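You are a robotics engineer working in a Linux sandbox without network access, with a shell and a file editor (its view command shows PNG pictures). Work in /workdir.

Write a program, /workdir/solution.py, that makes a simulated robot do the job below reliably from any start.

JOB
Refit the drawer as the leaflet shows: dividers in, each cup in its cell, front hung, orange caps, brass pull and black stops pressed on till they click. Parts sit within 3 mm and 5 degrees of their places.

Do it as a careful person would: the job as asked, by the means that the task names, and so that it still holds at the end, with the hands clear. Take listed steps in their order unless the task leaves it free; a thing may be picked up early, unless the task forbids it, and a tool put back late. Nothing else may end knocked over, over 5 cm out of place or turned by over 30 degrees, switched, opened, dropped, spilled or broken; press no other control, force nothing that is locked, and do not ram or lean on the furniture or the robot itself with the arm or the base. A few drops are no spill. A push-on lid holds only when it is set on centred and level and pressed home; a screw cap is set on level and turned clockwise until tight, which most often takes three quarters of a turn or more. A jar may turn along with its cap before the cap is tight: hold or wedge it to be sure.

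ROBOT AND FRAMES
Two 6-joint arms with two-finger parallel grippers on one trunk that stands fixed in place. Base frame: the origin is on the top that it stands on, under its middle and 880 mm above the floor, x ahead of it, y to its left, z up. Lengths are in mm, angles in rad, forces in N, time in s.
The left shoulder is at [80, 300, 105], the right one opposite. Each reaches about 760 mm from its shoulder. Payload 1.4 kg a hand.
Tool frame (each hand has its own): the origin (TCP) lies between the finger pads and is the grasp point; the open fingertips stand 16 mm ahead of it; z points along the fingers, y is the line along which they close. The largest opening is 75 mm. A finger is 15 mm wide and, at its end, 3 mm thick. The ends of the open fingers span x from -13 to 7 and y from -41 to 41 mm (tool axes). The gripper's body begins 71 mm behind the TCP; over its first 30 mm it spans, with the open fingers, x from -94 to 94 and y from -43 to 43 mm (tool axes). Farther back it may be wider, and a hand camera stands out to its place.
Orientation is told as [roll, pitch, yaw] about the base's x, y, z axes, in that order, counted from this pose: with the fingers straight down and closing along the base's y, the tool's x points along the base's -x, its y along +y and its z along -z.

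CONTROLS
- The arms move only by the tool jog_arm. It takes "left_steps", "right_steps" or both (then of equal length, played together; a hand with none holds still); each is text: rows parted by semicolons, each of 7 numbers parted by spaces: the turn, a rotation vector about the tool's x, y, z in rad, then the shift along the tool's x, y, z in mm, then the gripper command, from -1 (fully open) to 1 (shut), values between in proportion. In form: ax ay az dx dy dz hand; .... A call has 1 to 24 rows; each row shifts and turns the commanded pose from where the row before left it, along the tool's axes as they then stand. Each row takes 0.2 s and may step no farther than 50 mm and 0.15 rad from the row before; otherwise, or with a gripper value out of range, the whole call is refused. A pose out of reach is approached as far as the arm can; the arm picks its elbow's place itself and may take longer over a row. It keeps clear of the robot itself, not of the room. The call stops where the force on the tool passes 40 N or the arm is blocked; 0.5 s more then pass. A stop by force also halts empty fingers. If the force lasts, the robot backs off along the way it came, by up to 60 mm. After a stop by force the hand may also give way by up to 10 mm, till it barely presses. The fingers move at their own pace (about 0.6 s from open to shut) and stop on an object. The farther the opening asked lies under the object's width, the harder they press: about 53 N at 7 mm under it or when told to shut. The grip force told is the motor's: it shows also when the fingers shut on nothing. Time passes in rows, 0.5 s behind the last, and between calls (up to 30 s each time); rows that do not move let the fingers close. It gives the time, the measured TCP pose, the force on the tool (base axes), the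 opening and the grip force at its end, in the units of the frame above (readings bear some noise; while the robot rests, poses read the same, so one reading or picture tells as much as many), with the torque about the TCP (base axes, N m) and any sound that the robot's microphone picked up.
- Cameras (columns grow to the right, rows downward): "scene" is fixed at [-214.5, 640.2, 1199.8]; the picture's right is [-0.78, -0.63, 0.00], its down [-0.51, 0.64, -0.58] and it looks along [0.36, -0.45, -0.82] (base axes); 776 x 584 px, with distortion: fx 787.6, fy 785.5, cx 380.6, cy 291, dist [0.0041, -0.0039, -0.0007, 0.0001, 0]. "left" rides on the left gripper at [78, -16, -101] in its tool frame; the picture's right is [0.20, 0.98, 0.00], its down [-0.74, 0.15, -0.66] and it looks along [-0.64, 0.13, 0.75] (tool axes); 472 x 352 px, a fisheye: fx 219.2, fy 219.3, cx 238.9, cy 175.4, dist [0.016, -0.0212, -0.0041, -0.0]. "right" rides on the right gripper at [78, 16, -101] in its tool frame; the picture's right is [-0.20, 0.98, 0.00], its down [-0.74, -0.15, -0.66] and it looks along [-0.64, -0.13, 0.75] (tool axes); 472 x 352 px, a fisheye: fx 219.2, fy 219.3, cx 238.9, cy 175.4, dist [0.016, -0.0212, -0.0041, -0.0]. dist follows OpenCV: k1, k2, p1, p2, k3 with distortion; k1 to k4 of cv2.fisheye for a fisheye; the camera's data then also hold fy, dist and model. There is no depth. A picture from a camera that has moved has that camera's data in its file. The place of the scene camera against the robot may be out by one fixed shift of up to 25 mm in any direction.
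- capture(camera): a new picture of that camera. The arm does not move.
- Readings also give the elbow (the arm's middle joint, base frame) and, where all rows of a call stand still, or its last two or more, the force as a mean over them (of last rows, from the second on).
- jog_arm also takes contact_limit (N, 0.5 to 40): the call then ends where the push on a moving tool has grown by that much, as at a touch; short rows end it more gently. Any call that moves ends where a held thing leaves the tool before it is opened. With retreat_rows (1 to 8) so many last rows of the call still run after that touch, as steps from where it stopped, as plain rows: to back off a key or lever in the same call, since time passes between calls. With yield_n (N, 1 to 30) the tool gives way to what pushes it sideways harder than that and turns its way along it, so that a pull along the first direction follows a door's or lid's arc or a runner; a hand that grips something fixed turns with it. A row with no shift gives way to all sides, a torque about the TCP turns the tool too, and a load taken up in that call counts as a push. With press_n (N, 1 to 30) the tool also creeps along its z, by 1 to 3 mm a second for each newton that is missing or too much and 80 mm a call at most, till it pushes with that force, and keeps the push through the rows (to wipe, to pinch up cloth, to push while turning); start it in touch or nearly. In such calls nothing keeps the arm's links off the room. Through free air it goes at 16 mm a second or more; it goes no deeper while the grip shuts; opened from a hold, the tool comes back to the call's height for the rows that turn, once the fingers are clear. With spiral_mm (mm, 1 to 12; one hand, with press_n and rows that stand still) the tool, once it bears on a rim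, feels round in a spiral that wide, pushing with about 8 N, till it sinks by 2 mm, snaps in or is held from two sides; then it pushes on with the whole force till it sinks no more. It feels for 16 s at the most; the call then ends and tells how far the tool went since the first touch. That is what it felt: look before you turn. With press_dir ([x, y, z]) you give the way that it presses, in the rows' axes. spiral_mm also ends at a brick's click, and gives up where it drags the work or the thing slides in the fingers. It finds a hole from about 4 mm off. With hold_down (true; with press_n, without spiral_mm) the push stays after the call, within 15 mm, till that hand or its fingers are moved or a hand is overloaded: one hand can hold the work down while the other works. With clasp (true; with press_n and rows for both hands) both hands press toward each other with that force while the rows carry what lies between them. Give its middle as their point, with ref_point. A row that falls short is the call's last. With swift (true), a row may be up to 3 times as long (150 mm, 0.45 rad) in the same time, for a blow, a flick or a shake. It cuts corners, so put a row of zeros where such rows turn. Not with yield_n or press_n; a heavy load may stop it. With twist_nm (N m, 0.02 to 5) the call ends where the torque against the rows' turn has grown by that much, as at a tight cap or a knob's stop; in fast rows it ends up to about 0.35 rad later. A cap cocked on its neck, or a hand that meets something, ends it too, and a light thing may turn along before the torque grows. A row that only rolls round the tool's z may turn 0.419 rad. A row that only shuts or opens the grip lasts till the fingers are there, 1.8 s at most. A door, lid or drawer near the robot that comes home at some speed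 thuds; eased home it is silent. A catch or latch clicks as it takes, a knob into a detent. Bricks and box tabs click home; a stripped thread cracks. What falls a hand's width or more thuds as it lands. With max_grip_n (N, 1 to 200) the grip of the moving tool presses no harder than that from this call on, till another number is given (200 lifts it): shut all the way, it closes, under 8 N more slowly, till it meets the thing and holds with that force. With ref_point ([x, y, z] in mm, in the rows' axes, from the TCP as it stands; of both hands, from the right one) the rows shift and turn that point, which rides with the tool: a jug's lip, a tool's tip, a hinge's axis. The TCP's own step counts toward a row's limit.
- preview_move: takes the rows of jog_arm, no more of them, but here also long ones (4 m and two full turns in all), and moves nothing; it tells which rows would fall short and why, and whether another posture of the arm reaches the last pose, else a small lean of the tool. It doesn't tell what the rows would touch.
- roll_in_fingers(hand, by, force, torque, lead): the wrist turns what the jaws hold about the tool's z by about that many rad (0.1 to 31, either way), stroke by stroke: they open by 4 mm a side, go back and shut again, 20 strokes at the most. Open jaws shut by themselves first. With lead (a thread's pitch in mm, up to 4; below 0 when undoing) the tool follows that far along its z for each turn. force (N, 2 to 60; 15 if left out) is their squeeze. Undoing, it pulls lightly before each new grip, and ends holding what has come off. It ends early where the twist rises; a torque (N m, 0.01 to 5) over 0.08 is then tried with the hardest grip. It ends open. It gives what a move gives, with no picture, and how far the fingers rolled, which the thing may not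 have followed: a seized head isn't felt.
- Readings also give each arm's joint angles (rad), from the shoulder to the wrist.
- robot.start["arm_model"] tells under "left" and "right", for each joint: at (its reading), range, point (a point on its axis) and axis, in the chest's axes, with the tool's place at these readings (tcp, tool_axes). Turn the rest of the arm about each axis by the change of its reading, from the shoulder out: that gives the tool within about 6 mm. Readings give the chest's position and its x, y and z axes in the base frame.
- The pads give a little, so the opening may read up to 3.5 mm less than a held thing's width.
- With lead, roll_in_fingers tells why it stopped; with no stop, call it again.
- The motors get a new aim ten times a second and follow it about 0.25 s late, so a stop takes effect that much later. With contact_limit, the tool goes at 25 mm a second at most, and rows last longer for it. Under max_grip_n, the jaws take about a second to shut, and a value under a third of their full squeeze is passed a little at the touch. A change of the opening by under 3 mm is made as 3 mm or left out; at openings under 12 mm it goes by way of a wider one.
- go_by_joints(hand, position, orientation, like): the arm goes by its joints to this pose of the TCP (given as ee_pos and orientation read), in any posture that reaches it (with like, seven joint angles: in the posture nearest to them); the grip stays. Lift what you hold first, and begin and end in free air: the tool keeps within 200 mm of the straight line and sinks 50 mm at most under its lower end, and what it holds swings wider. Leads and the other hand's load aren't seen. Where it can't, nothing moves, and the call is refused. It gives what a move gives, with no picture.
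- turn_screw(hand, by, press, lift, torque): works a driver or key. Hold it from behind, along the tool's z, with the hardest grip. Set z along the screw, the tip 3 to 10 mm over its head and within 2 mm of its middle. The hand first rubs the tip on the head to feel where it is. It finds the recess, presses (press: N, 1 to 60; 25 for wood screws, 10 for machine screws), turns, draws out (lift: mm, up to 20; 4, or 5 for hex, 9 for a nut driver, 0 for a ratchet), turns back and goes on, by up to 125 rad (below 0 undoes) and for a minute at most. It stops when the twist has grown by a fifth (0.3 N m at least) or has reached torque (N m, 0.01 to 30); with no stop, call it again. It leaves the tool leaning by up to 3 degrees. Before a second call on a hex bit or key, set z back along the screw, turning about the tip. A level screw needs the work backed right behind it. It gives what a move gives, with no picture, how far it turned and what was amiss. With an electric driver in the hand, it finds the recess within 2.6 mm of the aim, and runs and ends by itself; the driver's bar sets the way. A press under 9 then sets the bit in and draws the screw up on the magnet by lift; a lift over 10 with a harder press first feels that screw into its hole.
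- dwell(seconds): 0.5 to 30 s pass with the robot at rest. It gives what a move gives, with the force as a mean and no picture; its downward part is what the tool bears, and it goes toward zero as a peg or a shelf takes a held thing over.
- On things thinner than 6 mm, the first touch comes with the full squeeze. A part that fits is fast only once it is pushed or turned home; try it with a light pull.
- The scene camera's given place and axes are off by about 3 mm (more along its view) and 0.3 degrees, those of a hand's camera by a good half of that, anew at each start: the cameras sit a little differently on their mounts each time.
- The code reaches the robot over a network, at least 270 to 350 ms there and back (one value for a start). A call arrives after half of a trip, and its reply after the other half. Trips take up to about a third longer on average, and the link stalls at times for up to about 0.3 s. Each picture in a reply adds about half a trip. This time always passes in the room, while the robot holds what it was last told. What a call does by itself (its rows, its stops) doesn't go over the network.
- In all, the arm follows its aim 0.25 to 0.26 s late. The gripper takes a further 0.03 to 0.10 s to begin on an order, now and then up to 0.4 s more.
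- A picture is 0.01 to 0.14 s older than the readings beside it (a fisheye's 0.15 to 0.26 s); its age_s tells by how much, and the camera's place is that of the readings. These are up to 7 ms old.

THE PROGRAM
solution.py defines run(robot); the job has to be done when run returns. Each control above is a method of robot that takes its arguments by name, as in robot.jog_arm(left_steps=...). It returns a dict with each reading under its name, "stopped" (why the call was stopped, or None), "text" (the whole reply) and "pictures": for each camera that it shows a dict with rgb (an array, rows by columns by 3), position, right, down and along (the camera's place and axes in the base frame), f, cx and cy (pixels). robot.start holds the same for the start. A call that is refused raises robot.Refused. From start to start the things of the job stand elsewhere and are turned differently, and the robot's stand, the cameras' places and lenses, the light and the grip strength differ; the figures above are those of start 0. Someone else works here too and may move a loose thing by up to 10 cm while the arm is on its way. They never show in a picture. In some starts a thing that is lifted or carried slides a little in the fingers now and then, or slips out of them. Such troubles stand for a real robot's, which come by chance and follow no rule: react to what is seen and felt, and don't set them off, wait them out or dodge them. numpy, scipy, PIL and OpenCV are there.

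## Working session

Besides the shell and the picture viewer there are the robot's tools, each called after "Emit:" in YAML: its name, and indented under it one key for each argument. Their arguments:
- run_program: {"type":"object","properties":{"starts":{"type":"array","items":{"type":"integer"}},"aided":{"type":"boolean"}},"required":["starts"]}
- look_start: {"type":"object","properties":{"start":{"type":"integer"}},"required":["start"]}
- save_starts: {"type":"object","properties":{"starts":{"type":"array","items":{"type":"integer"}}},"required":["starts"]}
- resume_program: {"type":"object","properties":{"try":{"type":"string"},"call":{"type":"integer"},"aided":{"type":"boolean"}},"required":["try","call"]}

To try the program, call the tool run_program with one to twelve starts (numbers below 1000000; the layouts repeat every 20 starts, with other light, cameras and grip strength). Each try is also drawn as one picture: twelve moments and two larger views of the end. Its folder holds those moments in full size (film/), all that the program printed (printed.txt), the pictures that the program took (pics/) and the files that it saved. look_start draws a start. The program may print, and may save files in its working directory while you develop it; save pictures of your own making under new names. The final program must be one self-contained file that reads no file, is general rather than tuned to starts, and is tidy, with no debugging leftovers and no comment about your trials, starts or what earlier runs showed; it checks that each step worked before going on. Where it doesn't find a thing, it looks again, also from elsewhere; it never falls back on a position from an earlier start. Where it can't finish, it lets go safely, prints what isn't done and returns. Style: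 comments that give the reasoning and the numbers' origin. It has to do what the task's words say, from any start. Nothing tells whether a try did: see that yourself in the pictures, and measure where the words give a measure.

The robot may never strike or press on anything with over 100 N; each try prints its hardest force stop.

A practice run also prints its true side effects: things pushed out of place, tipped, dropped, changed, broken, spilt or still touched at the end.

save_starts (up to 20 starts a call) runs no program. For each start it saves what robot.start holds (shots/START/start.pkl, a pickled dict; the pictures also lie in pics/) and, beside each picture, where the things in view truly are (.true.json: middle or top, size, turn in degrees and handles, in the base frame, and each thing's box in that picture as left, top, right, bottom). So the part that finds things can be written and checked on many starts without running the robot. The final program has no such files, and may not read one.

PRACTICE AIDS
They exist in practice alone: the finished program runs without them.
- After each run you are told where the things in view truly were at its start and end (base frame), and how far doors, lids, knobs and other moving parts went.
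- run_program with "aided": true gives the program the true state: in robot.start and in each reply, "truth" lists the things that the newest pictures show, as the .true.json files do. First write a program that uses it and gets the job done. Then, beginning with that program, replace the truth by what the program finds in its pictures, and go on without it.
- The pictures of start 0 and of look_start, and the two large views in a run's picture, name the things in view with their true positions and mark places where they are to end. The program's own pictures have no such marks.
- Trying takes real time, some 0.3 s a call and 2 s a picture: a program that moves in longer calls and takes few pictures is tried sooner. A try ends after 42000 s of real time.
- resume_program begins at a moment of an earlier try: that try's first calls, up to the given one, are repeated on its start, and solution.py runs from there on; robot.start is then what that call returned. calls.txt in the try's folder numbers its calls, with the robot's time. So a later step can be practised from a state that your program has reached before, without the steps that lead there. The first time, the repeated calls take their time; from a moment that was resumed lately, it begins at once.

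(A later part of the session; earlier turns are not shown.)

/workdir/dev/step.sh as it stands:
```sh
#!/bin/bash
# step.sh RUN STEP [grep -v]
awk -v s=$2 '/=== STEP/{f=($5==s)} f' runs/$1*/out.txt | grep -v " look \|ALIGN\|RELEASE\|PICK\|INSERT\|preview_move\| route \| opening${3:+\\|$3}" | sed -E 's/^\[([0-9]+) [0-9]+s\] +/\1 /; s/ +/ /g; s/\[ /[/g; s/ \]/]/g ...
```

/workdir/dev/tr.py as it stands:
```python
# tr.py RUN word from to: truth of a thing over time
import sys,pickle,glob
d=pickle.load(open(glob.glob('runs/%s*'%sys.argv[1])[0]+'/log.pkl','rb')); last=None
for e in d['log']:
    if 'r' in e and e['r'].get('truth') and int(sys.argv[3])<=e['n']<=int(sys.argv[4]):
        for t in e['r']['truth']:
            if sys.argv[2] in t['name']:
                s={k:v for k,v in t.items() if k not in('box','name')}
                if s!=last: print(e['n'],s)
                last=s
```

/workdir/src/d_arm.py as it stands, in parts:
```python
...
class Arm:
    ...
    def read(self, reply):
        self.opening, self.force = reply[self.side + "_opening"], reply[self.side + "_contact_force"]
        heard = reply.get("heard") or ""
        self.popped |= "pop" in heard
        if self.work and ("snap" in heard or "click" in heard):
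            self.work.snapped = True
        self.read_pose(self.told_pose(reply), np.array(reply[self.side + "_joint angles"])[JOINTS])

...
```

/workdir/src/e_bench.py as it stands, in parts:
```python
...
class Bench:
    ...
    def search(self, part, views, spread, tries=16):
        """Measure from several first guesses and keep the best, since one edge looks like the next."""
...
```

Emit:
run_program:
  starts: [121,122,123,124,125,126,128,129,130,131,132,133]
  aided: true

```text
start 121: the program ran to its end; ended at 1808 s after 1088 calls; force stops 0; side effects: none; picture: runs/035_start121/film.png
truly, at the start (base frame, mm): long divider middle [330.0, 408.0, 34.0], turned 0.0 degrees; long divider middle [330.0, 371.0, 34.0], turned 0.0 degrees; short divider middle [285.0, 334.0, 34.0], turned 0.0 degrees; short divider middle [285.0, 297.0, 34.0], turned 0.0 degrees; short divider middle [285.0, 260.0, 34.0], turned 0.0 degrees; short divider middle [285.0, 223.0, 34.0], turned 0.0 degrees; sage drawer front panel middle [340.0, -393.0, 62.0], turned 0.0 degrees; red insert cup middle [315.0, -309.0, 42.0], turned -90.0 degrees; blue insert cup middle [315.0, -227.0, 42.0], turned -90.0 degrees; yellow insert cup middle [407.0, -244.0, 42.0], turned -90.0 degrees; white insert cup middle [407.0, -326.0, 42.0], turned -90.0 degrees; brass edge pull middle [183.0, -292.0, 30.0], turned -90.0 degrees; locking cap middle [250.0, -213.0, 24.0], turned -90.0 degrees; rubber stop middle [250.0, -306.0, 23.0], turned -90.0 degrees; locking cap middle [234.0, -272.0, 24.0], turned -141.0 degrees; rubber stop middle [193.0, -213.0, 23.0], turned -90.0 degrees
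truly, at the end (base frame, mm): long divider middle [263.0, 0.0, 48.0], turned -90.0 degrees; long divider middle [331.0, 0.0, 48.0], turned -90.0 degrees; short divider middle [297.0, 30.0, 48.0], turned 0.0 degrees; short divider middle [297.0, -30.0, 48.0], turned 0.0 degrees; short divider middle [296.0, -90.0, 48.0], turned 0.0 degrees; short divider middle [296.0, 90.0, 48.0], turned 0.0 degrees; sage drawer front panel middle [193.0, 0.0, 74.0], turned -90.0 degrees; red insert cup middle [297.0, 60.0, 56.0], turned -91.0 degrees; blue insert cup middle [366.0, 0.0, 56.0], turned -90.0 degrees; yellow insert cup middle [297.0, -61.0, 56.0], turned -90.0 degrees; white insert cup middle [228.0, 0.0, 56.0], turned -90.0 degrees; brass edge pull middle [169.0, 0.0, 112.0], turned -90.0 degrees; locking cap middle [210.0, 126.0, 97.0], turned 121.0 degrees; rubber stop middle [404.0, -120.0, 93.0], turned -60.0 degrees; locking cap middle [210.0, -126.0, 97.0], turned -171.0 degrees; rubber stop middle [404.0, 120.0, 93.0], turned 29.0 degrees
The drawer is refitted.

start 122: the program ran to its end; ended at 1480 s after 817 calls; force stops 0; side effects: none; picture: runs/035_start122/film.png
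truly, at the start (base frame, mm): long divider middle [330.0, 408.0, 34.0], turned 0.0 degrees; long divider middle [330.0, 371.0, 34.0], turned 0.0 degrees; short divider middle [285.0, 334.0, 34.0], turned 0.0 degrees; short divider middle [285.0, 297.0, 34.0], turned 0.0 degrees; short divider middle [285.0, 260.0, 34.0], turned 0.0 degrees; short divider middle [285.0, 223.0, 34.0], turned 0.0 degrees; sage drawer front panel middle [340.0, -393.0, 62.0], turned 0.0 degrees; red insert cup middle [315.0, -309.0, 42.0], turned -90.0 degrees; blue insert cup middle [315.0, -227.0, 42.0], turned -90.0 degrees; yellow insert cup middle [407.0, -244.0, 42.0], turned -90.0 degrees; white insert cup middle [407.0, -326.0, 42.0], turned -90.0 degrees; brass edge pull middle [183.0, -292.0, 30.0], turned -90.0 degrees; locking cap middle [250.0, -213.0, 24.0], turned -90.0 degrees; rubber stop middle [250.0, -306.0, 23.0], turned -90.0 degrees; locking cap middle [250.0, -259.0, 24.0], turned -90.0 degrees; rubber stop middle [212.0, -209.0, 23.0], turned 176.0 degrees
truly, at the end (base frame, mm): long divider middle [263.0, 0.0, 48.0], turned -90.0 degrees; long divider middle [331.0, 0.0, 48.0], turned -90.0 degrees; short divider middle [296.0, 90.0, 48.0], turned 0.0 degrees; short divider middle [296.0, -30.0, 48.0], turned 0.0 degrees; short divider middle [297.0, -90.0, 48.0], turned 0.0 degrees; short divider middle [296.0, 30.0, 48.0], turned 0.0 degrees; sage drawer front panel middle [193.0, 1.0, 74.0], turned -90.0 degrees; red insert cup middle [297.0, 61.0, 56.0], turned -89.0 degrees; blue insert cup middle [364.0, 0.0, 56.0], turned -91.0 degrees; yellow insert cup middle [297.0, -61.0, 56.0], turned -89.0 degrees; white insert cup middle [228.0, -1.0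, 56.0], turned -90.0 degrees; brass edge pull middle [183.0, -292.0, 30.0], turned -90.0 degrees; locking cap middle [210.0, -126.0, 97.0], turned -30.0 degrees; rubber stop middle [250.0, -306.0, 23.0], turned -90.0 degrees; locking cap middle [277.0, -176.0, 24.0], turned -58.0 degrees; rubber stop middle [212.0, -209.0, 23.0], turned 176.0 degrees
Setback: the white cup is not where it was.
Setback: the right arm stopped: no reach.
Setback: the right arm stopped: no reach.
Setback: the right arm stopped: stopped in row 11 (right hand): the held thing left the tool; the commanded pose is now the measured one.
Setback: no grip on the orange cap can be reached.
Setback: no grip on the orange cap can be reached.
Setback: no grip on the orange cap can be reached.
Setback: no grip on the orange cap can be reached.
Setback: no grip on the orange cap can be reached.
Setback: no grip on the orange cap can be reached.
Setback: no grip on the orange cap can be reached.
Setback: no grip on the orange cap can be reached.
Setback: no grip on the orange cap can be reached.
Setback: no grip on the orange cap can be reached.
Setback: no grip on the orange cap can be reached.
step 13 <run_path>.Setback: one step failed 12 times

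start 123: the program ran to its end; ended at 1838 s after 1118 calls; force stops 1, the hardest at 40 N; side effects: none; picture: runs/035_start123/film.png
truly, at the start (base frame, mm): long divider middle [330.0, 408.0, 34.0], turned 0.0 degrees; long divider middle [330.0, 371.0, 34.0], turned 0.0 degrees; short divider middle [285.0, 334.0, 34.0], turned 0.0 degrees; short divider middle [285.0, 297.0, 34.0], turned 0.0 degrees; short divider middle [285.0, 260.0, 34.0], turned 0.0 degrees; short divider middle [285.0, 223.0, 34.0], turned 0.0 degrees; sage drawer front panel middle [340.0, -393.0, 62.0], turned 0.0 degrees; red insert cup middle [315.0, -309.0, 42.0], turned -90.0 degrees; blue insert cup middle [315.0, -227.0, 42.0], turned -90.0 degrees; yellow insert cup middle [407.0, -244.0, 42.0], turned -90.0 degrees; white insert cup middle [407.0, -326.0, 42.0], turned -90.0 degrees; brass edge pull middle [183.0, -292.0, 30.0], turned -90.0 degrees; locking cap middle [250.0, -213.0, 24.0], turned -90.0 degrees; rubber stop middle [257.0, -299.0, 23.0], turned -136.0 degrees; locking cap middle [250.0, -259.0, 24.0], turned -90.0 degrees; rubber stop middle [193.0, -213.0, 23.0], turned -90.0 degrees
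truly, at the end (base frame, mm): long divider middle [263.0, 0.0, 48.0], turned -90.0 degrees; long divider middle [331.0, 0.0, 48.0], turned -90.0 degrees; short divider middle [296.0, 90.0, 48.0], turned 0.0 degrees; short divider middle [297.0, 30.0, 48.0], turned 0.0 degrees; short divider middle [296.0, -90.0, 48.0], turned 0.0 degrees; short divider middle [296.0, -30.0, 48.0], turned 0.0 degrees; sage drawer front panel middle [193.0, 1.0, 74.0], turned -90.0 degrees; red insert cup middle [298.0, 61.0, 56.0], turned -90.0 degrees; blue insert cup middle [364.0, -1.0, 56.0], turned -91.0 degrees; yellow insert cup middle [296.0, -59.0, 56.0], turned -90.0 degrees; white insert cup middle [229.0, 1.0, 56.0], turned -90.0 degrees; brass edge pull middle [168.0, 1.0, 112.0], turned -90.0 degrees; locking cap middle [210.0, 126.0, 97.0], turned 60.0 degrees; rubber stop middle [404.0, -120.0, 93.0], turned -76.0 degrees; locking cap middle [210.0, -126.0, 97.0], turned -60.0 degrees; rubber stop middle [404.0, 120.0, 93.0], turned -29.0 degrees
Setback: the left arm stopped: stopped in row 3 (left hand): the force on the tool passed its limit at 40 N (the readings are from after the stop); the commanded pose is now the measured one.
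The drawer is refitted.

start 124: the program ran to its end; ended at 1828 s after 1080 calls; force stops 0; side effects: none; picture: runs/035_start124/film.png
truly, at the start (base frame, mm): long divider middle [330.0, 408.0, 34.0], turned 0.0 degrees; long divider middle [330.0, 371.0, 34.0], turned 0.0 degrees; short divider middle [285.0, 334.0, 34.0], turned 0.0 degrees; short divider middle [285.0, 297.0, 34.0], turned 0.0 degrees; short divider middle [285.0, 260.0, 34.0], turned 0.0 degrees; short divider middle [285.0, 223.0, 34.0], turned 0.0 degrees; sage drawer front panel middle [340.0, -393.0, 62.0], turned 0.0 degrees; red insert cup middle [315.0, -309.0, 42.0], turned -90.0 degrees; blue insert cup middle [315.0, -227.0, 42.0], turned -90.0 degrees; yellow insert cup middle [407.0, -244.0, 42.0], turned -90.0 degrees; white insert cup middle [395.0, -315.0, 42.0], turned -99.0 degrees; brass edge pull middle [183.0, -292.0, 30.0], turned -90.0 degrees; locking cap middle [250.0, -213.0, 24.0], turned -90.0 degrees; rubber stop middle [250.0, -306.0, 23.0], turned -90.0 degrees; locking cap middle [250.0, -259.0, 24.0], turned -90.0 degrees; rubber stop middle [193.0, -213.0, 23.0], turned -90.0 degrees
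truly, at the end (base frame, mm): long divider middle [263.0, 0.0, 48.0], turned -90.0 degrees; long divider middle [331.0, 0.0, 48.0], turned -90.0 degrees; short divider middle [297.0, 30.0, 48.0], turned 0.0 degrees; short divider middle [297.0, 90.0, 48.0], turned 0.0 degrees; short divider middle [297.0, -90.0, 48.0], turned 0.0 degrees; short divider middle [297.0, -30.0, 48.0], turned 0.0 degrees; sage drawer front panel middle [193.0, 0.0, 74.0], turned -90.0 degrees; red insert cup middle [297.0, 61.0, 56.0], turned -90.0 degrees; blue insert cup middle [366.0, 1.0, 56.0], turned -90.0 degrees; yellow insert cup middle [297.0, -61.0, 56.0], turned -90.0 degrees; white insert cup middle [228.0, 0.0, 56.0], turned -90.0 degrees; brass edge pull middle [168.0, 0.0, 112.0], turned -90.0 degrees; locking cap middle [210.0, -126.0, 97.0], turned -56.0 degrees; rubber stop middle [404.0, -120.0, 93.0], turned -1.0 degrees; locking cap middle [210.0, 126.0, 97.0], turned 89.0 degrees; rubber stop middle [404.0, 120.0, 93.0], turned 30.0 degrees
Setback: the orange cap is not where it was.
The drawer is refitted.

start 125: the program ran to its end; ended at 1963 s after 1180 calls; force stops 0; side effects: none; picture: runs/035_start125/film.png
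truly, at the start (base frame, mm): long divider middle [330.0, 408.0, 34.0], turned 0.0 degrees; long divider middle [330.0, 371.0, 34.0], turned 0.0 degrees; short divider middle [285.0, 334.0, 34.0], turned 0.0 degrees; short divider middle [285.0, 297.0, 34.0], turned 0.0 degrees; short divider middle [285.0, 260.0, 34.0], turned 0.0 degrees; short divider middle [285.0, 223.0, 34.0], turned 0.0 degrees; sage drawer front panel middle [340.0, -393.0, 62.0], turned 0.0 degrees; red insert cup middle [315.0, -309.0, 42.0], turned -90.0 degrees; blue insert cup middle [315.0, -227.0, 42.0], turned -90.0 degrees; yellow insert cup middle [407.0, -244.0, 42.0], turned -90.0 degrees; white insert cup middle [407.0, -326.0, 42.0], turned -90.0 degrees; brass edge pull middle [183.0, -292.0, 30.0], turned -90.0 degrees; locking cap middle [248.0, -222.0, 24.0], turned 28.0 degrees; rubber stop middle [250.0, -306.0, 23.0], turned -90.0 degrees; locking cap middle [250.0, -259.0, 24.0], turned -90.0 degrees; rubber stop middle [193.0, -213.0, 23.0], turned -90.0 degrees
truly, at the end (base frame, mm): long divider middle [263.0, 0.0, 48.0], turned -90.0 degrees; long divider middle [331.0, 0.0, 48.0], turned -90.0 degrees; short divider middle [296.0, 90.0, 48.0], turned 0.0 degrees; short divider middle [297.0, -30.0, 48.0], turned 0.0 degrees; short divider middle [297.0, -90.0, 48.0], turned 0.0 degrees; short divider middle [297.0, 30.0, 48.0], turned 0.0 degrees; sage drawer front panel middle [193.0, 0.0, 74.0], turned -90.0 degrees; red insert cup middle [298.0, 60.0, 56.0], turned -90.0 degrees; blue insert cup middle [365.0, 1.0, 56.0], turned -90.0 degrees; yellow insert cup middle [297.0, -60.0, 56.0], turned -90.0 degrees; white insert cup middle [229.0, 1.0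, 56.0], turned -90.0 degrees; brass edge pull middle [169.0, 0.0, 112.0], turned -90.0 degrees; locking cap middle [210.0, -126.0, 97.0], turned 118.0 degrees; rubber stop middle [404.0, -120.0, 93.0], turned -30.0 degrees; locking cap middle [210.0, 126.0, 97.0], turned 30.0 degrees; rubber stop middle [404.0, 120.0, 93.0], turned -30.0 degrees
The drawer is refitted.

start 126: the program ran to its end; ended at 1917 s after 1135 calls; force stops 0; side effects: none; picture: runs/035_start126/film.png
truly, at the start (base frame, mm): long divider middle [330.0, 408.0, 34.0], turned 0.0 degrees; long divider middle [330.0, 371.0, 34.0], turned 0.0 degrees; short divider middle [285.0, 334.0, 34.0], turned 0.0 degrees; short divider middle [285.0, 297.0, 34.0], turned 0.0 degrees; short divider middle [285.0, 260.0, 34.0], turned 0.0 degrees; short divider middle [285.0, 223.0, 34.0], turned 0.0 degrees; sage drawer front panel middle [340.0, -393.0, 62.0], turned 0.0 degrees; red insert cup middle [315.0, -309.0, 42.0], turned -90.0 degrees; blue insert cup middle [315.0, -227.0, 42.0], turned -90.0 degrees; yellow insert cup middle [407.0, -244.0, 42.0], turned -90.0 degrees; white insert cup middle [407.0, -326.0, 42.0], turned -90.0 degrees; brass edge pull middle [183.0, -292.0, 30.0], turned -90.0 degrees; locking cap middle [255.0, -199.0, 24.0], turned 151.0 degrees; rubber stop middle [250.0, -306.0, 23.0], turned -90.0 degrees; locking cap middle [250.0, -259.0, 24.0], turned -90.0 degrees; rubber stop middle [180.0, -210.0, 23.0], turned 11.0 degrees
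truly, at the end (base frame, mm): long divider middle [263.0, 0.0, 48.0], turned -90.0 degrees; long divider middle [331.0, 0.0, 48.0], turned -90.0 degrees; short divider middle [296.0, 90.0, 48.0], turned 0.0 degrees; short divider middle [297.0, 30.0, 48.0], turned 0.0 degrees; short divider middle [297.0, -90.0, 48.0], turned 0.0 degrees; short divider middle [297.0, -30.0, 48.0], turned 0.0 degrees; sage drawer front panel middle [193.0, 0.0, 74.0], turned -90.0 degrees; red insert cup middle [296.0, 60.0, 56.0], turned -90.0 degrees; blue insert cup middle [367.0, 0.0, 56.0], turned -90.0 degrees; yellow insert cup middle [297.0, -61.0, 56.0], turned -90.0 degrees; white insert cup middle [228.0, 1.0, 56.0], turned -90.0 degrees; brass edge pull middle [169.0, 0.0, 112.0], turned -90.0 degrees; locking cap middle [211.0, -126.0, 97.0], turned -150.0 degrees; rubber stop middle [404.0, 120.0, 93.0], turned -60.0 degrees; locking cap middle [210.0, 126.0, 97.0], turned -58.0 degrees; rubber stop middle [405.0, -120.0, 93.0], turned -18.0 degrees
Setback: the right arm stopped: stopped in row 9 (right hand): the held thing left the tool; the commanded pose is now the measured one.
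The drawer is refitted.

start 128: the program ran to its end; ended at 1705 s after 1061 calls; force stops 0; side effects: none; picture: runs/035_start128/film.png
truly, at the start (base frame, mm): long divider middle [330.0, 408.0, 34.0], turned 0.0 degrees; long divider middle [330.0, 371.0, 34.0], turned 0.0 degrees; short divider middle [285.0, 334.0, 34.0], turned 0.0 degrees; short divider middle [285.0, 297.0, 34.0], turned 0.0 degrees; short divider middle [285.0, 260.0, 34.0], turned 0.0 degrees; short divider middle [285.0, 223.0, 34.0], turned 0.0 degrees; sage drawer front panel middle [340.0, -393.0, 62.0], turned 0.0 degrees; red insert cup middle [315.0, -309.0, 42.0], turned -90.0 degrees; blue insert cup middle [315.0, -227.0, 42.0], turned -90.0 degrees; yellow insert cup middle [407.0, -244.0, 42.0], turned -90.0 degrees; white insert cup middle [407.0, -326.0, 42.0], turned -90.0 degrees; brass edge pull middle [183.0, -292.0, 30.0], turned -90.0 degrees; locking cap middle [250.0, -213.0, 24.0], turned -90.0 degrees; rubber stop middle [250.0, -306.0, 23.0], turned -90.0 degrees; locking cap middle [250.0, -259.0, 24.0], turned -90.0 degrees; rubber stop middle [193.0, -213.0, 23.0], turned -90.0 degrees
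truly, at the end (base frame, mm): long divider middle [263.0, 0.0, 48.0], turned -90.0 degrees; long divider middle [331.0, 0.0, 48.0], turned -90.0 degrees; short divider middle [296.0, 90.0, 48.0], turned 0.0 degrees; short divider middle [297.0, 30.0, 48.0], turned 0.0 degrees; short divider middle [297.0, -90.0, 48.0], turned 0.0 degrees; short divider middle [297.0, -30.0, 48.0], turned 0.0 degrees; sage drawer front panel middle [194.0, -1.0, 74.0], turned -90.0 degrees; red insert cup middle [296.0, 60.0, 56.0], turned -89.0 degrees; blue insert cup middle [366.0, 0.0, 56.0], turned -89.0 degrees; yellow insert cup middle [296.0, -59.0, 56.0], turned -89.0 degrees; white insert cup middle [228.0, -1.0, 56.0], turned -90.0 degrees; brass edge pull middle [169.0, 0.0, 112.0], turned -91.0 degrees; locking cap middle [210.0, -126.0, 97.0], turned 0.0 degrees; rubber stop middle [404.0, 120.0, 93.0], turned -60.0 degrees; locking cap middle [210.0, 126.0, 97.0], turned 61.0 degrees; rubber stop middle [404.0, -120.0, 93.0], turned -1.0 degrees
The drawer is refitted.

start 129: the program ran to its end; ended at 1940 s after 1279 calls; force stops 0; side effects: none; picture: runs/035_start129/film.png
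truly, at the start (base frame, mm): long divider middle [330.0, 408.0, 34.0], turned 0.0 degrees; long divider middle [330.0, 371.0, 34.0], turned 0.0 degrees; short divider middle [285.0, 334.0, 34.0], turned 0.0 degrees; short divider middle [285.0, 297.0, 34.0], turned 0.0 degrees; short divider middle [285.0, 260.0, 34.0], turned 0.0 degrees; short divider middle [285.0, 223.0, 34.0], turned 0.0 degrees; sage drawer front panel middle [340.0, -393.0, 62.0], turned 0.0 degrees; red insert cup middle [315.0, -309.0, 42.0], turned -90.0 degrees; blue insert cup middle [315.0, -227.0, 42.0], turned -90.0 degrees; yellow insert cup middle [407.0, -244.0, 42.0], turned -90.0 degrees; white insert cup middle [407.0, -326.0, 42.0], turned -90.0 degrees; brass edge pull middle [183.0, -292.0, 30.0], turned -90.0 degrees; locking cap middle [239.0, -222.0, 24.0], turned 65.0 degrees; rubber stop middle [250.0, -306.0, 23.0], turned -90.0 degrees; locking cap middle [250.0, -259.0, 24.0], turned -90.0 degrees; rubber stop middle [193.0, -213.0, 23.0], turned -90.0 degrees
truly, at the end (base frame, mm): long divider middle [263.0, 0.0, 48.0], turned -90.0 degrees; long divider middle [331.0, 0.0, 48.0], turned -90.0 degrees; short divider middle [297.0, 30.0, 48.0], turned 0.0 degrees; short divider middle [297.0, -90.0, 48.0], turned 0.0 degrees; short divider middle [296.0, -30.0, 48.0], turned 0.0 degrees; short divider middle [297.0, 90.0, 48.0], turned 0.0 degrees; sage drawer front panel middle [193.0, 0.0, 74.0], turned -90.0 degrees; red insert cup middle [297.0, 59.0, 56.0], turned -90.0 degrees; blue insert cup middle [365.0, -1.0, 56.0], turned -90.0 degrees; yellow insert cup middle [296.0, -61.0, 56.0], turned -90.0 degrees; white insert cup middle [228.0, 0.0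, 56.0], turned -90.0 degrees; brass edge pull middle [168.0, 0.0, 112.0], turned -90.0 degrees; locking cap middle [210.0, -126.0, 97.0], turned 94.0 degrees; rubber stop middle [404.0, -120.0, 93.0], turned -31.0 degrees; locking cap middle [210.0, 126.0, 97.0], turned 29.0 degrees; rubber stop middle [404.0, 120.0, 93.0], turned -17.0 degrees
Setback: the right arm stopped: no reach.
Setback: the right arm stopped: no reach.
Setback: the right arm stopped: no reach.
Setback: the black stop is not where it was.
The drawer is refitted.

start 130: the program ran to its end; ended at 1827 s after 1092 calls; force stops 0; side effects: none; picture: runs/035_start130/film.png
truly, at the start (base frame, mm): long divider middle [330.0, 408.0, 34.0], turned 0.0 degrees; long divider middle [330.0, 371.0, 34.0], turned 0.0 degrees; short divider middle [285.0, 334.0, 34.0], turned 0.0 degrees; short divider middle [285.0, 297.0, 34.0], turned 0.0 degrees; short divider middle [285.0, 260.0, 34.0], turned 0.0 degrees; short divider middle [285.0, 223.0, 34.0], turned 0.0 degrees; sage drawer front panel middle [340.0, -393.0, 62.0], turned 0.0 degrees; red insert cup middle [315.0, -309.0, 42.0], turned -90.0 degrees; blue insert cup middle [315.0, -227.0, 42.0], turned -90.0 degrees; yellow insert cup middle [407.0, -244.0, 42.0], turned -90.0 degrees; white insert cup middle [407.0, -326.0, 42.0], turned -90.0 degrees; brass edge pull middle [183.0, -292.0, 30.0], turned -90.0 degrees; locking cap middle [250.0, -213.0, 24.0], turned -90.0 degrees; rubber stop middle [250.0, -306.0, 23.0], turned -90.0 degrees; locking cap middle [250.0, -259.0, 24.0], turned -90.0 degrees; rubber stop middle [195.0, -199.0, 23.0], turned -26.0 degrees
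truly, at the end (base frame, mm): long divider middle [263.0, 0.0, 48.0], turned -90.0 degrees; long divider middle [331.0, 0.0, 48.0], turned -90.0 degrees; short divider middle [296.0, 91.0, 48.0], turned 0.0 degrees; short divider middle [296.0, 31.0, 48.0], turned 0.0 degrees; short divider middle [296.0, -90.0, 48.0], turned 0.0 degrees; short divider middle [296.0, -29.0, 48.0], turned 0.0 degrees; sage drawer front panel middle [193.0, 0.0, 74.0], turned -90.0 degrees; red insert cup middle [295.0, 60.0, 56.0], turned -90.0 degrees; blue insert cup middle [365.0, -1.0, 56.0], turned -90.0 degrees; yellow insert cup middle [296.0, -58.0, 56.0], turned -90.0 degrees; white insert cup middle [228.0, -1.0, 56.0], turned -90.0 degrees; brass edge pull middle [168.0, 0.0, 112.0], turned -90.0 degrees; locking cap middle [210.0, 126.0, 97.0], turned 149.0 degrees; rubber stop middle [404.0, 120.0, 93.0], turned 90.0 degrees; locking cap middle [210.0, -126.0, 97.0], turned -60.0 degrees; rubber stop middle [404.0, -120.0, 93.0], turned -177.0 degrees
Setback: the left arm stopped: stopped in row 11 (left hand): the held thing left the tool; the commanded pose is now the measured one.
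Setback: the right arm finds no clear way.
The drawer is refitted.

start 131: the program ran to its end; ended at 1954 s after 1322 calls; force stops 0; side effects: none; picture: runs/035_start131/film.png
truly, at the start (base frame, mm): long divider middle [330.0, 408.0, 34.0], turned 0.0 degrees; long divider middle [330.0, 371.0, 34.0], turned 0.0 degrees; short divider middle [285.0, 334.0, 34.0], turned 0.0 degrees; short divider middle [285.0, 297.0, 34.0], turned 0.0 degrees; short divider middle [285.0, 260.0, 34.0], turned 0.0 degrees; short divider middle [285.0, 223.0, 34.0], turned 0.0 degrees; sage drawer front panel middle [340.0, -393.0, 62.0], turned 0.0 degrees; red insert cup middle [315.0, -309.0, 42.0], turned -90.0 degrees; blue insert cup middle [315.0, -227.0, 42.0], turned -90.0 degrees; yellow insert cup middle [407.0, -244.0, 42.0], turned -90.0 degrees; white insert cup middle [407.0, -326.0, 42.0], turned -90.0 degrees; brass edge pull middle [183.0, -292.0, 30.0], turned -90.0 degrees; locking cap middle [250.0, -213.0, 24.0], turned -90.0 degrees; rubber stop middle [243.0, -298.0, 23.0], turned -41.0 degrees; locking cap middle [250.0, -259.0, 24.0], turned -90.0 degrees; rubber stop middle [193.0, -213.0, 23.0], turned -90.0 degrees
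truly, at the end (base frame, mm): long divider middle [263.0, 0.0, 48.0], turned -90.0 degrees; long divider middle [331.0, 0.0, 48.0], turned -90.0 degrees; short divider middle [296.0, 30.0, 48.0], turned 0.0 degrees; short divider middle [296.0, 90.0, 48.0], turned 0.0 degrees; short divider middle [297.0, -90.0, 48.0], turned 0.0 degrees; short divider middle [297.0, -30.0, 48.0], turned 0.0 degrees; sage drawer front panel middle [194.0, 0.0, 74.0], turned -90.0 degrees; red insert cup middle [296.0, 61.0, 56.0], turned -90.0 degrees; blue insert cup middle [366.0, 0.0, 56.0], turned -90.0 degrees; yellow insert cup middle [297.0, -60.0, 56.0], turned -90.0 degrees; white insert cup middle [229.0, -1.0, 56.0], turned -89.0 degrees; brass edge pull middle [169.0, 0.0, 112.0], turned -90.0 degrees; locking cap middle [210.0, 126.0, 97.0], turned 119.0 degrees; rubber stop middle [404.0, -120.0, 93.0], turned -41.0 degrees; locking cap middle [210.0, -126.0, 97.0], turned -90.0 degrees; rubber stop middle [404.0, 120.0, 93.0], turned 68.0 degrees
Setback: the left arm stopped: stopped in row 8 (left hand): the held thing left the tool; the commanded pose is now the measured one.
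The drawer is refitted.

start 132: the program ran to its end; ended at 1737 s after 1014 calls; force stops 0; side effects: none; picture: runs/035_start132/film.png
truly, at the start (base frame, mm): long divider middle [330.0, 408.0, 34.0], turned 0.0 degrees; long divider middle [330.0, 371.0, 34.0], turned 0.0 degrees; short divider middle [285.0, 334.0, 34.0], turned 0.0 degrees; short divider middle [285.0, 297.0, 34.0], turned 0.0 degrees; short divider middle [285.0, 260.0, 34.0], turned 0.0 degrees; short divider middle [285.0, 223.0, 34.0], turned 0.0 degrees; sage drawer front panel middle [340.0, -393.0, 62.0], turned 0.0 degrees; red insert cup middle [315.0, -309.0, 42.0], turned -90.0 degrees; blue insert cup middle [315.0, -227.0, 42.0], turned -90.0 degrees; yellow insert cup middle [407.0, -244.0, 42.0], turned -90.0 degrees; white insert cup middle [407.0, -326.0, 42.0], turned -90.0 degrees; brass edge pull middle [183.0, -292.0, 30.0], turned -90.0 degrees; locking cap middle [250.0, -213.0, 24.0], turned -90.0 degrees; rubber stop middle [250.0, -306.0, 23.0], turned -90.0 degrees; locking cap middle [250.0, -259.0, 24.0], turned -90.0 degrees; rubber stop middle [193.0, -213.0, 23.0], turned -90.0 degrees
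truly, at the end (base frame, mm): long divider middle [263.0, 0.0, 48.0], turned -90.0 degrees; long divider middle [331.0, 0.0, 48.0], turned -90.0 degrees; short divider middle [296.0, 90.0, 48.0], turned 0.0 degrees; short divider middle [297.0, 30.0, 48.0], turned 0.0 degrees; short divider middle [296.0, -30.0, 48.0], turned 0.0 degrees; short divider middle [297.0, -90.0, 48.0], turned 0.0 degrees; sage drawer front panel middle [193.0, -1.0, 74.0], turned -90.0 degrees; red insert cup middle [297.0, 61.0, 56.0], turned -89.0 degrees; blue insert cup middle [364.0, 0.0, 56.0], turned -90.0 degrees; yellow insert cup middle [298.0, -59.0, 56.0], turned -90.0 degrees; white insert cup middle [228.0, 0.0, 56.0], turned -90.0 degrees; brass edge pull middle [425.0, -239.0, 24.0], turned -102.0 degrees; locking cap middle [210.0, -126.0, 97.0], turned 0.0 degrees; rubber stop middle [250.0, -306.0, 23.0], turned -90.0 degrees; locking cap middle [210.0, 126.0, 97.0], turned 30.0 degrees; rubber stop middle [193.0, -213.0, 23.0], turned -90.0 degrees
Setback: the right arm stopped: stopped in row 12 (right hand): the held thing left the tool; the commanded pose is now the measured one.
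Setback: no grip on the brass pull can be reached.
Setback: no grip on the brass pull can be reached.
Setback: no grip on the brass pull can be reached.
Setback: no grip on the brass pull can be reached.
Setback: no grip on the brass pull can be reached.
Setback: no grip on the brass pull can be reached.
Setback: no grip on the brass pull can be reached.
Setback: no grip on the brass pull can be reached.
Setback: no grip on the brass pull can be reached.
Setback: no grip on the brass pull can be reached.
Setback: no grip on the brass pull can be reached.
step 14 <run_path>.Setback: one step failed 12 times

start 133: the program ran to its end; ended at 1978 s after 1177 calls; force stops 1, the hardest at 44 N; side effects: none; picture: runs/035_start133/film.png
truly, at the start (base frame, mm): long divider middle [330.0, 408.0, 34.0], turned 0.0 degrees; long divider middle [330.0, 371.0, 34.0], turned 0.0 degrees; short divider middle [285.0, 334.0, 34.0], turned 0.0 degrees; short divider middle [285.0, 297.0, 34.0], turned 0.0 degrees; short divider middle [285.0, 260.0, 34.0], turned 0.0 degrees; short divider middle [285.0, 223.0, 34.0], turned 0.0 degrees; sage drawer front panel middle [340.0, -393.0, 62.0], turned 0.0 degrees; red insert cup middle [315.0, -309.0, 42.0], turned -90.0 degrees; blue insert cup middle [315.0, -227.0, 42.0], turned -90.0 degrees; yellow insert cup middle [407.0, -244.0, 42.0], turned -90.0 degrees; white insert cup middle [407.0, -326.0, 42.0], turned -90.0 degrees; brass edge pull middle [183.0, -292.0, 30.0], turned -90.0 degrees; locking cap middle [250.0, -213.0, 24.0], turned -90.0 degrees; rubber stop middle [250.0, -306.0, 23.0], turned -90.0 degrees; locking cap middle [232.0, -271.0, 24.0], turned 127.0 degrees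; rubber stop middle [193.0, -213.0, 23.0], turned -90.0 degrees
truly, at the end (base frame, mm): long divider middle [263.0, 0.0, 48.0], turned -90.0 degrees; long divider middle [331.0, 0.0, 48.0], turned -90.0 degrees; short divider middle [297.0, -30.0, 48.0], turned 0.0 degrees; short divider middle [297.0, 30.0, 48.0], turned 0.0 degrees; short divider middle [297.0, -90.0, 48.0], turned 0.0 degrees; short divider middle [297.0, 90.0, 48.0], turned 0.0 degrees; sage drawer front panel middle [193.0, 0.0, 74.0], turned -90.0 degrees; red insert cup middle [296.0, 61.0, 56.0], turned -89.0 degrees; blue insert cup middle [366.0, -1.0, 56.0], turned -91.0 degrees; yellow insert cup middle [297.0, -59.0, 56.0], turned -90.0 degrees; white insert cup middle [229.0, 0.0, 56.0], turned -90.0 degrees; brass edge pull middle [168.0, 0.0, 112.0], turned -90.0 degrees; locking cap middle [210.0, 126.0, 97.0], turned 120.0 degrees; rubber stop middle [404.0, 120.0, 93.0], turned 11.0 degrees; locking cap middle [210.0, -126.0, 97.0], turned 97.0 degrees; rubber stop middle [404.0, -120.0, 93.0], turned -61.0 degrees
Setback: the left arm stopped: stopped in row 4 (left hand): the arm was blocked (hand on something outside); the commanded pose is now the measured one.
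Setback: the left arm stopped: stopped in row 4 (left hand): the arm was blocked (hand on something outside); the commanded pose is now the measured one.
Setback: the left arm stopped: stopped in row 3 (left hand): the force on the tool passed its limit at 44 N (the readings are from after the stop); the commanded pose is now the measured one.
The drawer is refitted.
```

```bash
cd /workdir; W=200 bash dev/step.sh 035_start132 14 follow | grep -v preview | head -40; python3 dev/tr.py 035_start132 pull 740 900 | cut -c1-170 | head -20
```

```text
685 === STEP 14 real 5387
816 grip right pick [186.6 -292.3 39.6] [-0.1 0.1 -89.9] w 40.4 place [299.6 -297.2 33.] [0. -0. -85.9] RELAY
821 search 1 fit 0.5 moved [0.0 -0.1 -0.3] at [182.7 -292.4 22.3] [0.1 0.4 -0.1]
825 SET_DOWN
829 m 1 fit 0.5 moved [-0.6 0.2 -0.7] at [300.5 -298.2 35.7] [-0.9 -0.4 4.2]
834 search 1 fit 0.4 moved [-0.0 0.8 0.3] at [300.7 -296.8 16.4] [-0.1 0.3 4.3]
837 grip right pick [300.7 -296.7 33.4] [0.3 0.1 94.3] w 40.4 place [169.2 -0. 121.] [0. -0. 90.] final
842 search 1 fit 0.5 moved [-0.0 0.2 -0.4] at [300.6 -296.6 16.] [-0.4 -0. 4.5]
848 <jog_arm> stopped in row 12 (right hand): the held thing left the tool; the commanded pose is now the md one heard: thud | stopped in row 12 (right hand): the held thing left the tool; the command
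848 SETBACK the right arm stopped: stopped in row 12 (right hand): the held thing left the tool; the commanded pose is now the md one
852 FIND brass pull
864 DETECT None
894 DETECT [425.1 -239.1 15.6] [-0.1 -0.2 -12.9]
894 SETBACK no grip on the can be reached
894 FIND brass pull
906 DETECT [425.2 -239. 15.6] [0.1 -0.3 -12.6]
906 SETBACK no grip on the can be reached
906 FIND brass pull
918 DETECT [425.1 -238.4 15.8] [-0.1 -0.4 -12.]
918 SETBACK no grip on the can be reached
918 FIND brass pull
930 DETECT [424.8 -238.4 15.7] [-0.1 -0.2 -12.7]
930 SETBACK no grip on the can be reached
930 FIND brass pull
942 DETECT [424.9 -238.7 15.8] [-0. -0. -12.9]
942 SETBACK no grip on the can be reached
942 FIND brass pull
954 DETECT [424.9 -238.6 15.8] [0.1 -0.2 -12.7]
954 SETBACK no grip on the can be reached
954 FIND brass pull
966 DETECT [426.2 -238.8 15.9] [0. 0. -12.9]
966 SETBACK no grip on the can be reached
966 FIND brass pull
978 DETECT [425.5 -238.8 15.5] [-0.1 0. -13.1]
978 SETBACK no grip on the can be reached
978 FIND brass pull
990 DETECT [425. -238.7 15.8] [-0.1 -0.4 -12.9]
990 SETBACK no grip on the can be reached
990 FIND brass pull
1002 DETECT [424.9 -238.5 15.6] [0. -0.1 -12.6]
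740 {'centre': [183.0, -292.0, 30.0], 'size': [72.0, 41.0, 16.0], 'yaw': -90.0, 'tilt': 0, 'foot_top_z': [22.0, 38.0]}
824 {'centre': [187.0, -292.0, 30.0], 'size': [72.0, 41.0, 16.0], 'yaw': -90.0, 'tilt': 1, 'foot_top_z': [22.0, 39.0]}
825 {'centre': [187.0, -290.0, 70.0], 'size': [72.0, 41.0, 16.0], 'yaw': -90.0, 'tilt': 2, 'foot_top_z': [60.0, 79.0]}
826 {'centre': [187.0, -290.0, 70.0], 'size': [72.0, 41.0, 16.0], 'yaw': -90.0, 'tilt': 2, 'foot_top_z': [61.0, 79.0]}
827 {'centre': [301.0, -297.0, 62.0], 'size': [72.0, 41.0, 16.0], 'yaw': -86.0, 'tilt': 2, 'foot_top_z': [53.0, 71.0]}
828 {'centre': [300.0, -297.0, 44.0], 'size': [72.0, 41.0, 16.0], 'yaw': -85.0, 'tilt': 2, 'foot_top_z': [36.0, 53.0]}
830 {'centre': [301.0, -296.0, 25.0], 'size': [72.0, 41.0, 16.0], 'yaw': -85.0, 'tilt': 1, 'foot_top_z': [16.0, 33.0]}
832 {'centre': [301.0, -296.0, 24.0], 'size': [72.0, 41.0, 16.0], 'yaw': -85.0, 'tilt': 0, 'foot_top_z': [16.0, 32.0]}
845 {'centre': [299.0, -297.0, 24.0], 'size': [72.0, 41.0, 16.0], 'yaw': -85.0, 'tilt': 0, 'foot_top_z': [16.0, 32.0]}
846 {'centre': [298.0, -297.0, 63.0], 'size': [72.0, 41.0, 16.0], 'yaw': -85.0, 'tilt': 0, 'foot_top_z': [55.0, 71.0]}
848 {'centre': [425.0, -239.0, 24.0], 'size': [72.0, 41.0, 16.0], 'yaw': -102.0, 'tilt': 0, 'foot_top_z': [16.0, 32.0]}
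```

```bash
cd /workdir; W=200 bash dev/step.sh 035_start122 13 follow | grep -v preview | head -40; python3 dev/tr.py 035_start122 cap 600 900 | cut -c1-170 | grep -v "210.0, -126" | head -20; grep -n "SETBACK\|short" runs/035_start122/out.txt | grep -v "preview\|short divider" | cut -c1-250 | head
```

```text
629 === STEP 13 real 5169
670 grip right pick [249.9 -259. 36.6] [0. -0. -0.] w 16 place [103.9 93.2 20.5] [0. -0. 121.6] RELAY
675 search 1 fit 0.5 moved [-0.2 -0.0 0.0] at [249.7 -259.1 16.1] [0. -0. -0.]
679 SET_DOWN
681 <jog_arm> stopped in row 11 (right hand): the held thing left the tool; the commanded pose is now the md one stopped in row 11 (right hand): the held thing left the tool; the commanded pose is now
681 SETBACK the right arm stopped: stopped in row 11 (right hand): the held thing left the tool; the commanded pose is now the md one
685 FIND orange cap
697 DETECT [278. -176. 16.] [0. 0. 0.]
697 SETBACK no grip on the can be reached
697 FIND orange cap
709 DETECT [277.6 -176.1 16.] [0. -0. -0.]
709 SETBACK no grip on the can be reached
709 FIND orange cap
721 DETECT [278.4 -176.1 16.] [0. 0. -0.]
721 SETBACK no grip on the can be reached
721 FIND orange cap
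733 DETECT [277.3 -176.3 16.1] [-0.1 -0.2 -0.]
733 SETBACK no grip on the can be reached
733 FIND orange cap
745 DETECT [277.5 -176.5 16.] [0. -0. 0.]
745 SETBACK no grip on the can be reached
745 FIND orange cap
757 DETECT [277.4 -176.4 16.] [0. -0. 0.]
757 SETBACK no grip on the can be reached
757 FIND orange cap
769 DETECT [278.3 -176. 16.] [0. -0. 0.]
769 SETBACK no grip on the can be reached
769 FIND orange cap
781 DETECT [277.8 -176.3 16.] [0. -0. 0.]
781 SETBACK no grip on the can be reached
781 FIND orange cap
793 DETECT [277.9 -176.2 16.] [0. -0. 0.]
793 SETBACK no grip on the can be reached
793 FIND orange cap
805 DETECT [278. -176.2 16.] [0. -0. 0.]
805 SETBACK no grip on the can be reached
805 FIND orange cap
817 DETECT [278. -176.3 16.] [0. -0. 0.]
817 SETBACK no grip on the can be reached
817 Traceback (most recent call last):
600 {'centre': [250.0, -213.0, 65.0], 'size': [16.0, 16.0, 16.0], 'yaw': -90.0, 'tilt': 0, 'foot_top_z': [57.0, 73.0]}
600 {'centre': [250.0, -259.0, 24.0], 'size': [16.0, 16.0, 16.0], 'yaw': -90.0, 'tilt': 0, 'foot_top_z': [16.0, 32.0]}
601 {'centre': [250.0, -213.0, 65.0], 'size': [16.0, 16.0, 16.0], 'yaw': -90.0, 'tilt': 0, 'foot_top_z': [57.0, 73.0]}
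601 {'centre': [250.0, -259.0, 24.0], 'size': [16.0, 16.0, 16.0], 'yaw': -90.0, 'tilt': 0, 'foot_top_z': [16.0, 32.0]}
602 {'centre': [210.0, -125.0, 140.0], 'size': [16.0, 16.0, 16.0], 'yaw': -30.0, 'tilt': 0, 'foot_top_z': [132.0, 148.0]}
602 {'centre': [250.0, -259.0, 24.0], 'size': [16.0, 16.0, 16.0], 'yaw': -90.0, 'tilt': 0, 'foot_top_z': [16.0, 32.0]}
603 {'centre': [210.0, -125.0, 139.0], 'size': [16.0, 16.0, 16.0], 'yaw': -30.0, 'tilt': 0, 'foot_top_z': [131.0, 147.0]}
603 {'centre': [250.0, -259.0, 24.0], 'size': [16.0, 16.0, 16.0], 'yaw': -90.0, 'tilt': 0, 'foot_top_z': [16.0, 32.0]}
604 {'centre': [209.0, -126.0, 115.0], 'size': [16.0, 16.0, 16.0], 'yaw': -30.0, 'tilt': 1, 'foot_top_z': [107.0, 123.0]}
604 {'centre': [250.0, -259.0, 24.0], 'size': [16.0, 16.0, 16.0], 'yaw': -90.0, 'tilt': 0, 'foot_top_z': [16.0, 32.0]}
605 {'centre': [209.0, -126.0, 115.0], 'size': [16.0, 16.0, 16.0], 'yaw': -30.0, 'tilt': 1, 'foot_top_z': [107.0, 123.0]}
605 {'centre': [250.0, -259.0, 24.0], 'size': [16.0, 16.0, 16.0], 'yaw': -90.0, 'tilt': 0, 'foot_top_z': [16.0, 32.0]}
606 {'centre': [250.0, -259.0, 24.0], 'size': [16.0, 16.0, 16.0], 'yaw': -90.0, 'tilt': 0, 'foot_top_z': [16.0, 32.0]}
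607 {'centre': [250.0, -259.0, 24.0], 'size': [16.0, 16.0, 16.0], 'yaw': -90.0, 'tilt': 0, 'foot_top_z': [16.0, 32.0]}
608 {'centre': [250.0, -259.0, 24.0], 'size': [16.0, 16.0, 16.0], 'yaw': -90.0, 'tilt': 0, 'foot_top_z': [16.0, 32.0]}
609 {'centre': [250.0, -259.0, 24.0], 'size': [16.0, 16.0, 16.0], 'yaw': -90.0, 'tilt': 0, 'foot_top_z': [16.0, 32.0]}
610 {'centre': [250.0, -259.0, 24.0], 'size': [16.0, 16.0, 16.0], 'yaw': -90.0, 'tilt': 0, 'foot_top_z': [16.0, 32.0]}
611 {'centre': [250.0, -259.0, 24.0], 'size': [16.0, 16.0, 16.0], 'yaw': -90.0, 'tilt': 0, 'foot_top_z': [16.0, 32.0]}
612 {'centre': [250.0, -259.0, 24.0], 'size': [16.0, 16.0, 16.0], 'yaw': -90.0, 'tilt': 0, 'foot_top_z': [16.0, 32.0]}
613 {'centre': [250.0, -259.0, 24.0], 'size': [16.0, 16.0, 16.0], 'yaw': -90.0, 'tilt': 0, 'foot_top_z': [16.0, 32.0]}
412:[435 819s] SETBACK the white cup is not where it was
495:[533 1014s]      <jog_arm> None right hand out of reach, approached as far as the arm can: row 1 (row 1: the arm would meet the other arm; short by 10.0 mm and 0.07 rad)
496:[533 1014s] SETBACK the right arm stopped: no reach
497:[534 1016s]    <jog_arm> None right hand out of reach, approached as far as the arm can: row 1 (row 1: the arm would meet the other arm; short by 9.0 mm and 0.0 rad)
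498:[534 1016s] SETBACK the right arm stopped: no reach
636:[681 1205s] SETBACK the right arm stopped: stopped in row 11 (right hand): the held thing left the tool; the commanded pose is now the measured one
648:[697 1231s] SETBACK no grip on the orange cap can be reached
659:[709 1255s] SETBACK no grip on the orange cap can be reached
670:[721 1281s] SETBACK no grip on the orange cap can be reached
681:[733 1306s] SETBACK no grip on the orange cap can be reachedTraceback (most recent call last):
  File "/workdir/dev/tr.py", line 9, in <module>
    if s!=last: print(e['n'],s)
                ~~~~~^^^^^^^^^^
BrokenPipeError: [Errno 32] Broken pipe
```

```bash
cd /workdir; grep -n "^FAST\|^SLOW" src/*.py; cat > dev/t44.py <<'E'
import re,glob
for f in sorted(glob.glob('runs/02[3569]_*/out.txt')+glob.glob('runs/03[3-9]_*/out.txt')+glob.glob('runs/04*/out.txt')):
    L=open(f).read().split('\n'); g=None
    for i,l in enumerate(L):
        if '] grip ' in l: g=l
        if 'SETBACK' in l and ('held thing left' in l or 'has left the fingers' in l):
            d=next((x for x in L[i:i+400] if 'DETECT' in x and 'None' not in x),'')
            m=re.search(r'grip (\w+) (.*?) pick (\[.*?\])',g)
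            print(f[5:-8],m[1][0],m[2],'from',re.sub(r'\s+',' ',m[3]),'R' if 'RELAY' in g else 'F',re.sub(r'\s+',' ',d.split('DETECT')[-1])[:70],'FAIL' if 'Traceback' in '\n'.join(L) else '')
E
python3 dev/t44.py
```

```text
src/a_geometry.py:22:FAST, SLOW = 160, 16    # mm/s: through free air, and close to the work
025_start69 r yellow cup from [ 401.9 -244.3 73.1] F  yellow cup [ 401.6 -243.9 17.2] [ 0.6 0.1 -0.3] FAIL
026_start78 r front from [ 339.3 -411.3 94.8] R  front [ 335.1 -411.3 16.9] [ 0.1 -0.1 89.8] FAIL
026_start78 r front from [ 349. -369.6 94. ] F  front [419.4 35.9 -0. ] [ -0. -0. 179.7] FAIL
026_start78 l front from [185.5 -38.3 93.4] F  front [342.5 63.5 15.9] [ 0. 0. -0.7] FAIL
026_start85 r front from [ 340.2 -411.3 93.4] R  front [418.3 -43.2 0. ] [ 0.3 -0.2 179.6] FAIL
029_start94 r front from [ 339.7 -410.9 94.3] R  front [ 336.5 -411.4 16.4] [-0.1 0.2 89.9] 
029_start96 r white cup from [ 403.7 -326.1 72.8] F  white cup [252.2 126.8 29.9] [0. 0. 0.4] FAIL
033_start101 r brass pull from [ 186.5 -293.1 39.3] F  brass pull [ 192.7 -284.2 21.9] [ 0. -0.1 0.2] 
033_start105 r front from [ 360.4 -383.9 94.5] F  front [ 356.2 -382.4 16.3] [-0.1 -0.1 -8.1] 
033_start112 r front from [ 324.4 -375. 137.6] F  front [ 350.9 -346.9 16.7] [ 0.2 0. 10. ] 
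033_start127 r front from [ 340. -410.4 94.4] R  front [159.2 -82.1 16.1] [ -0.2 -0.2 180. ] FAIL
035_start122 r orange cap from [ 249.9 -259. 36.6] R  orange cap [ 278. -176. 16.] [0. 0. 0.] FAIL
035_start126 r white cup from [ 403.5 -326.9 72.9] F  white cup [ 402. -326.6 16.1] [-0. -0.4 -0.4] 
035_start130 l long divider from [328.9 370.4 43.1] F  long divider [328.6 371.2 15.5] [ 0.1 -0. -0. ] 
035_start131 l black stop from [ 77.2 111.3 19.4] F  black stop [ 64.4 -162.6 -0. ] [ 0. 0. -0.] 
035_start132 r brass pull from [ 300.7 -296.7 33.4] F  brass pull [ 425.1 -239.1 15.6] [ -0.1 -0.2 -12.9] FAIL
```

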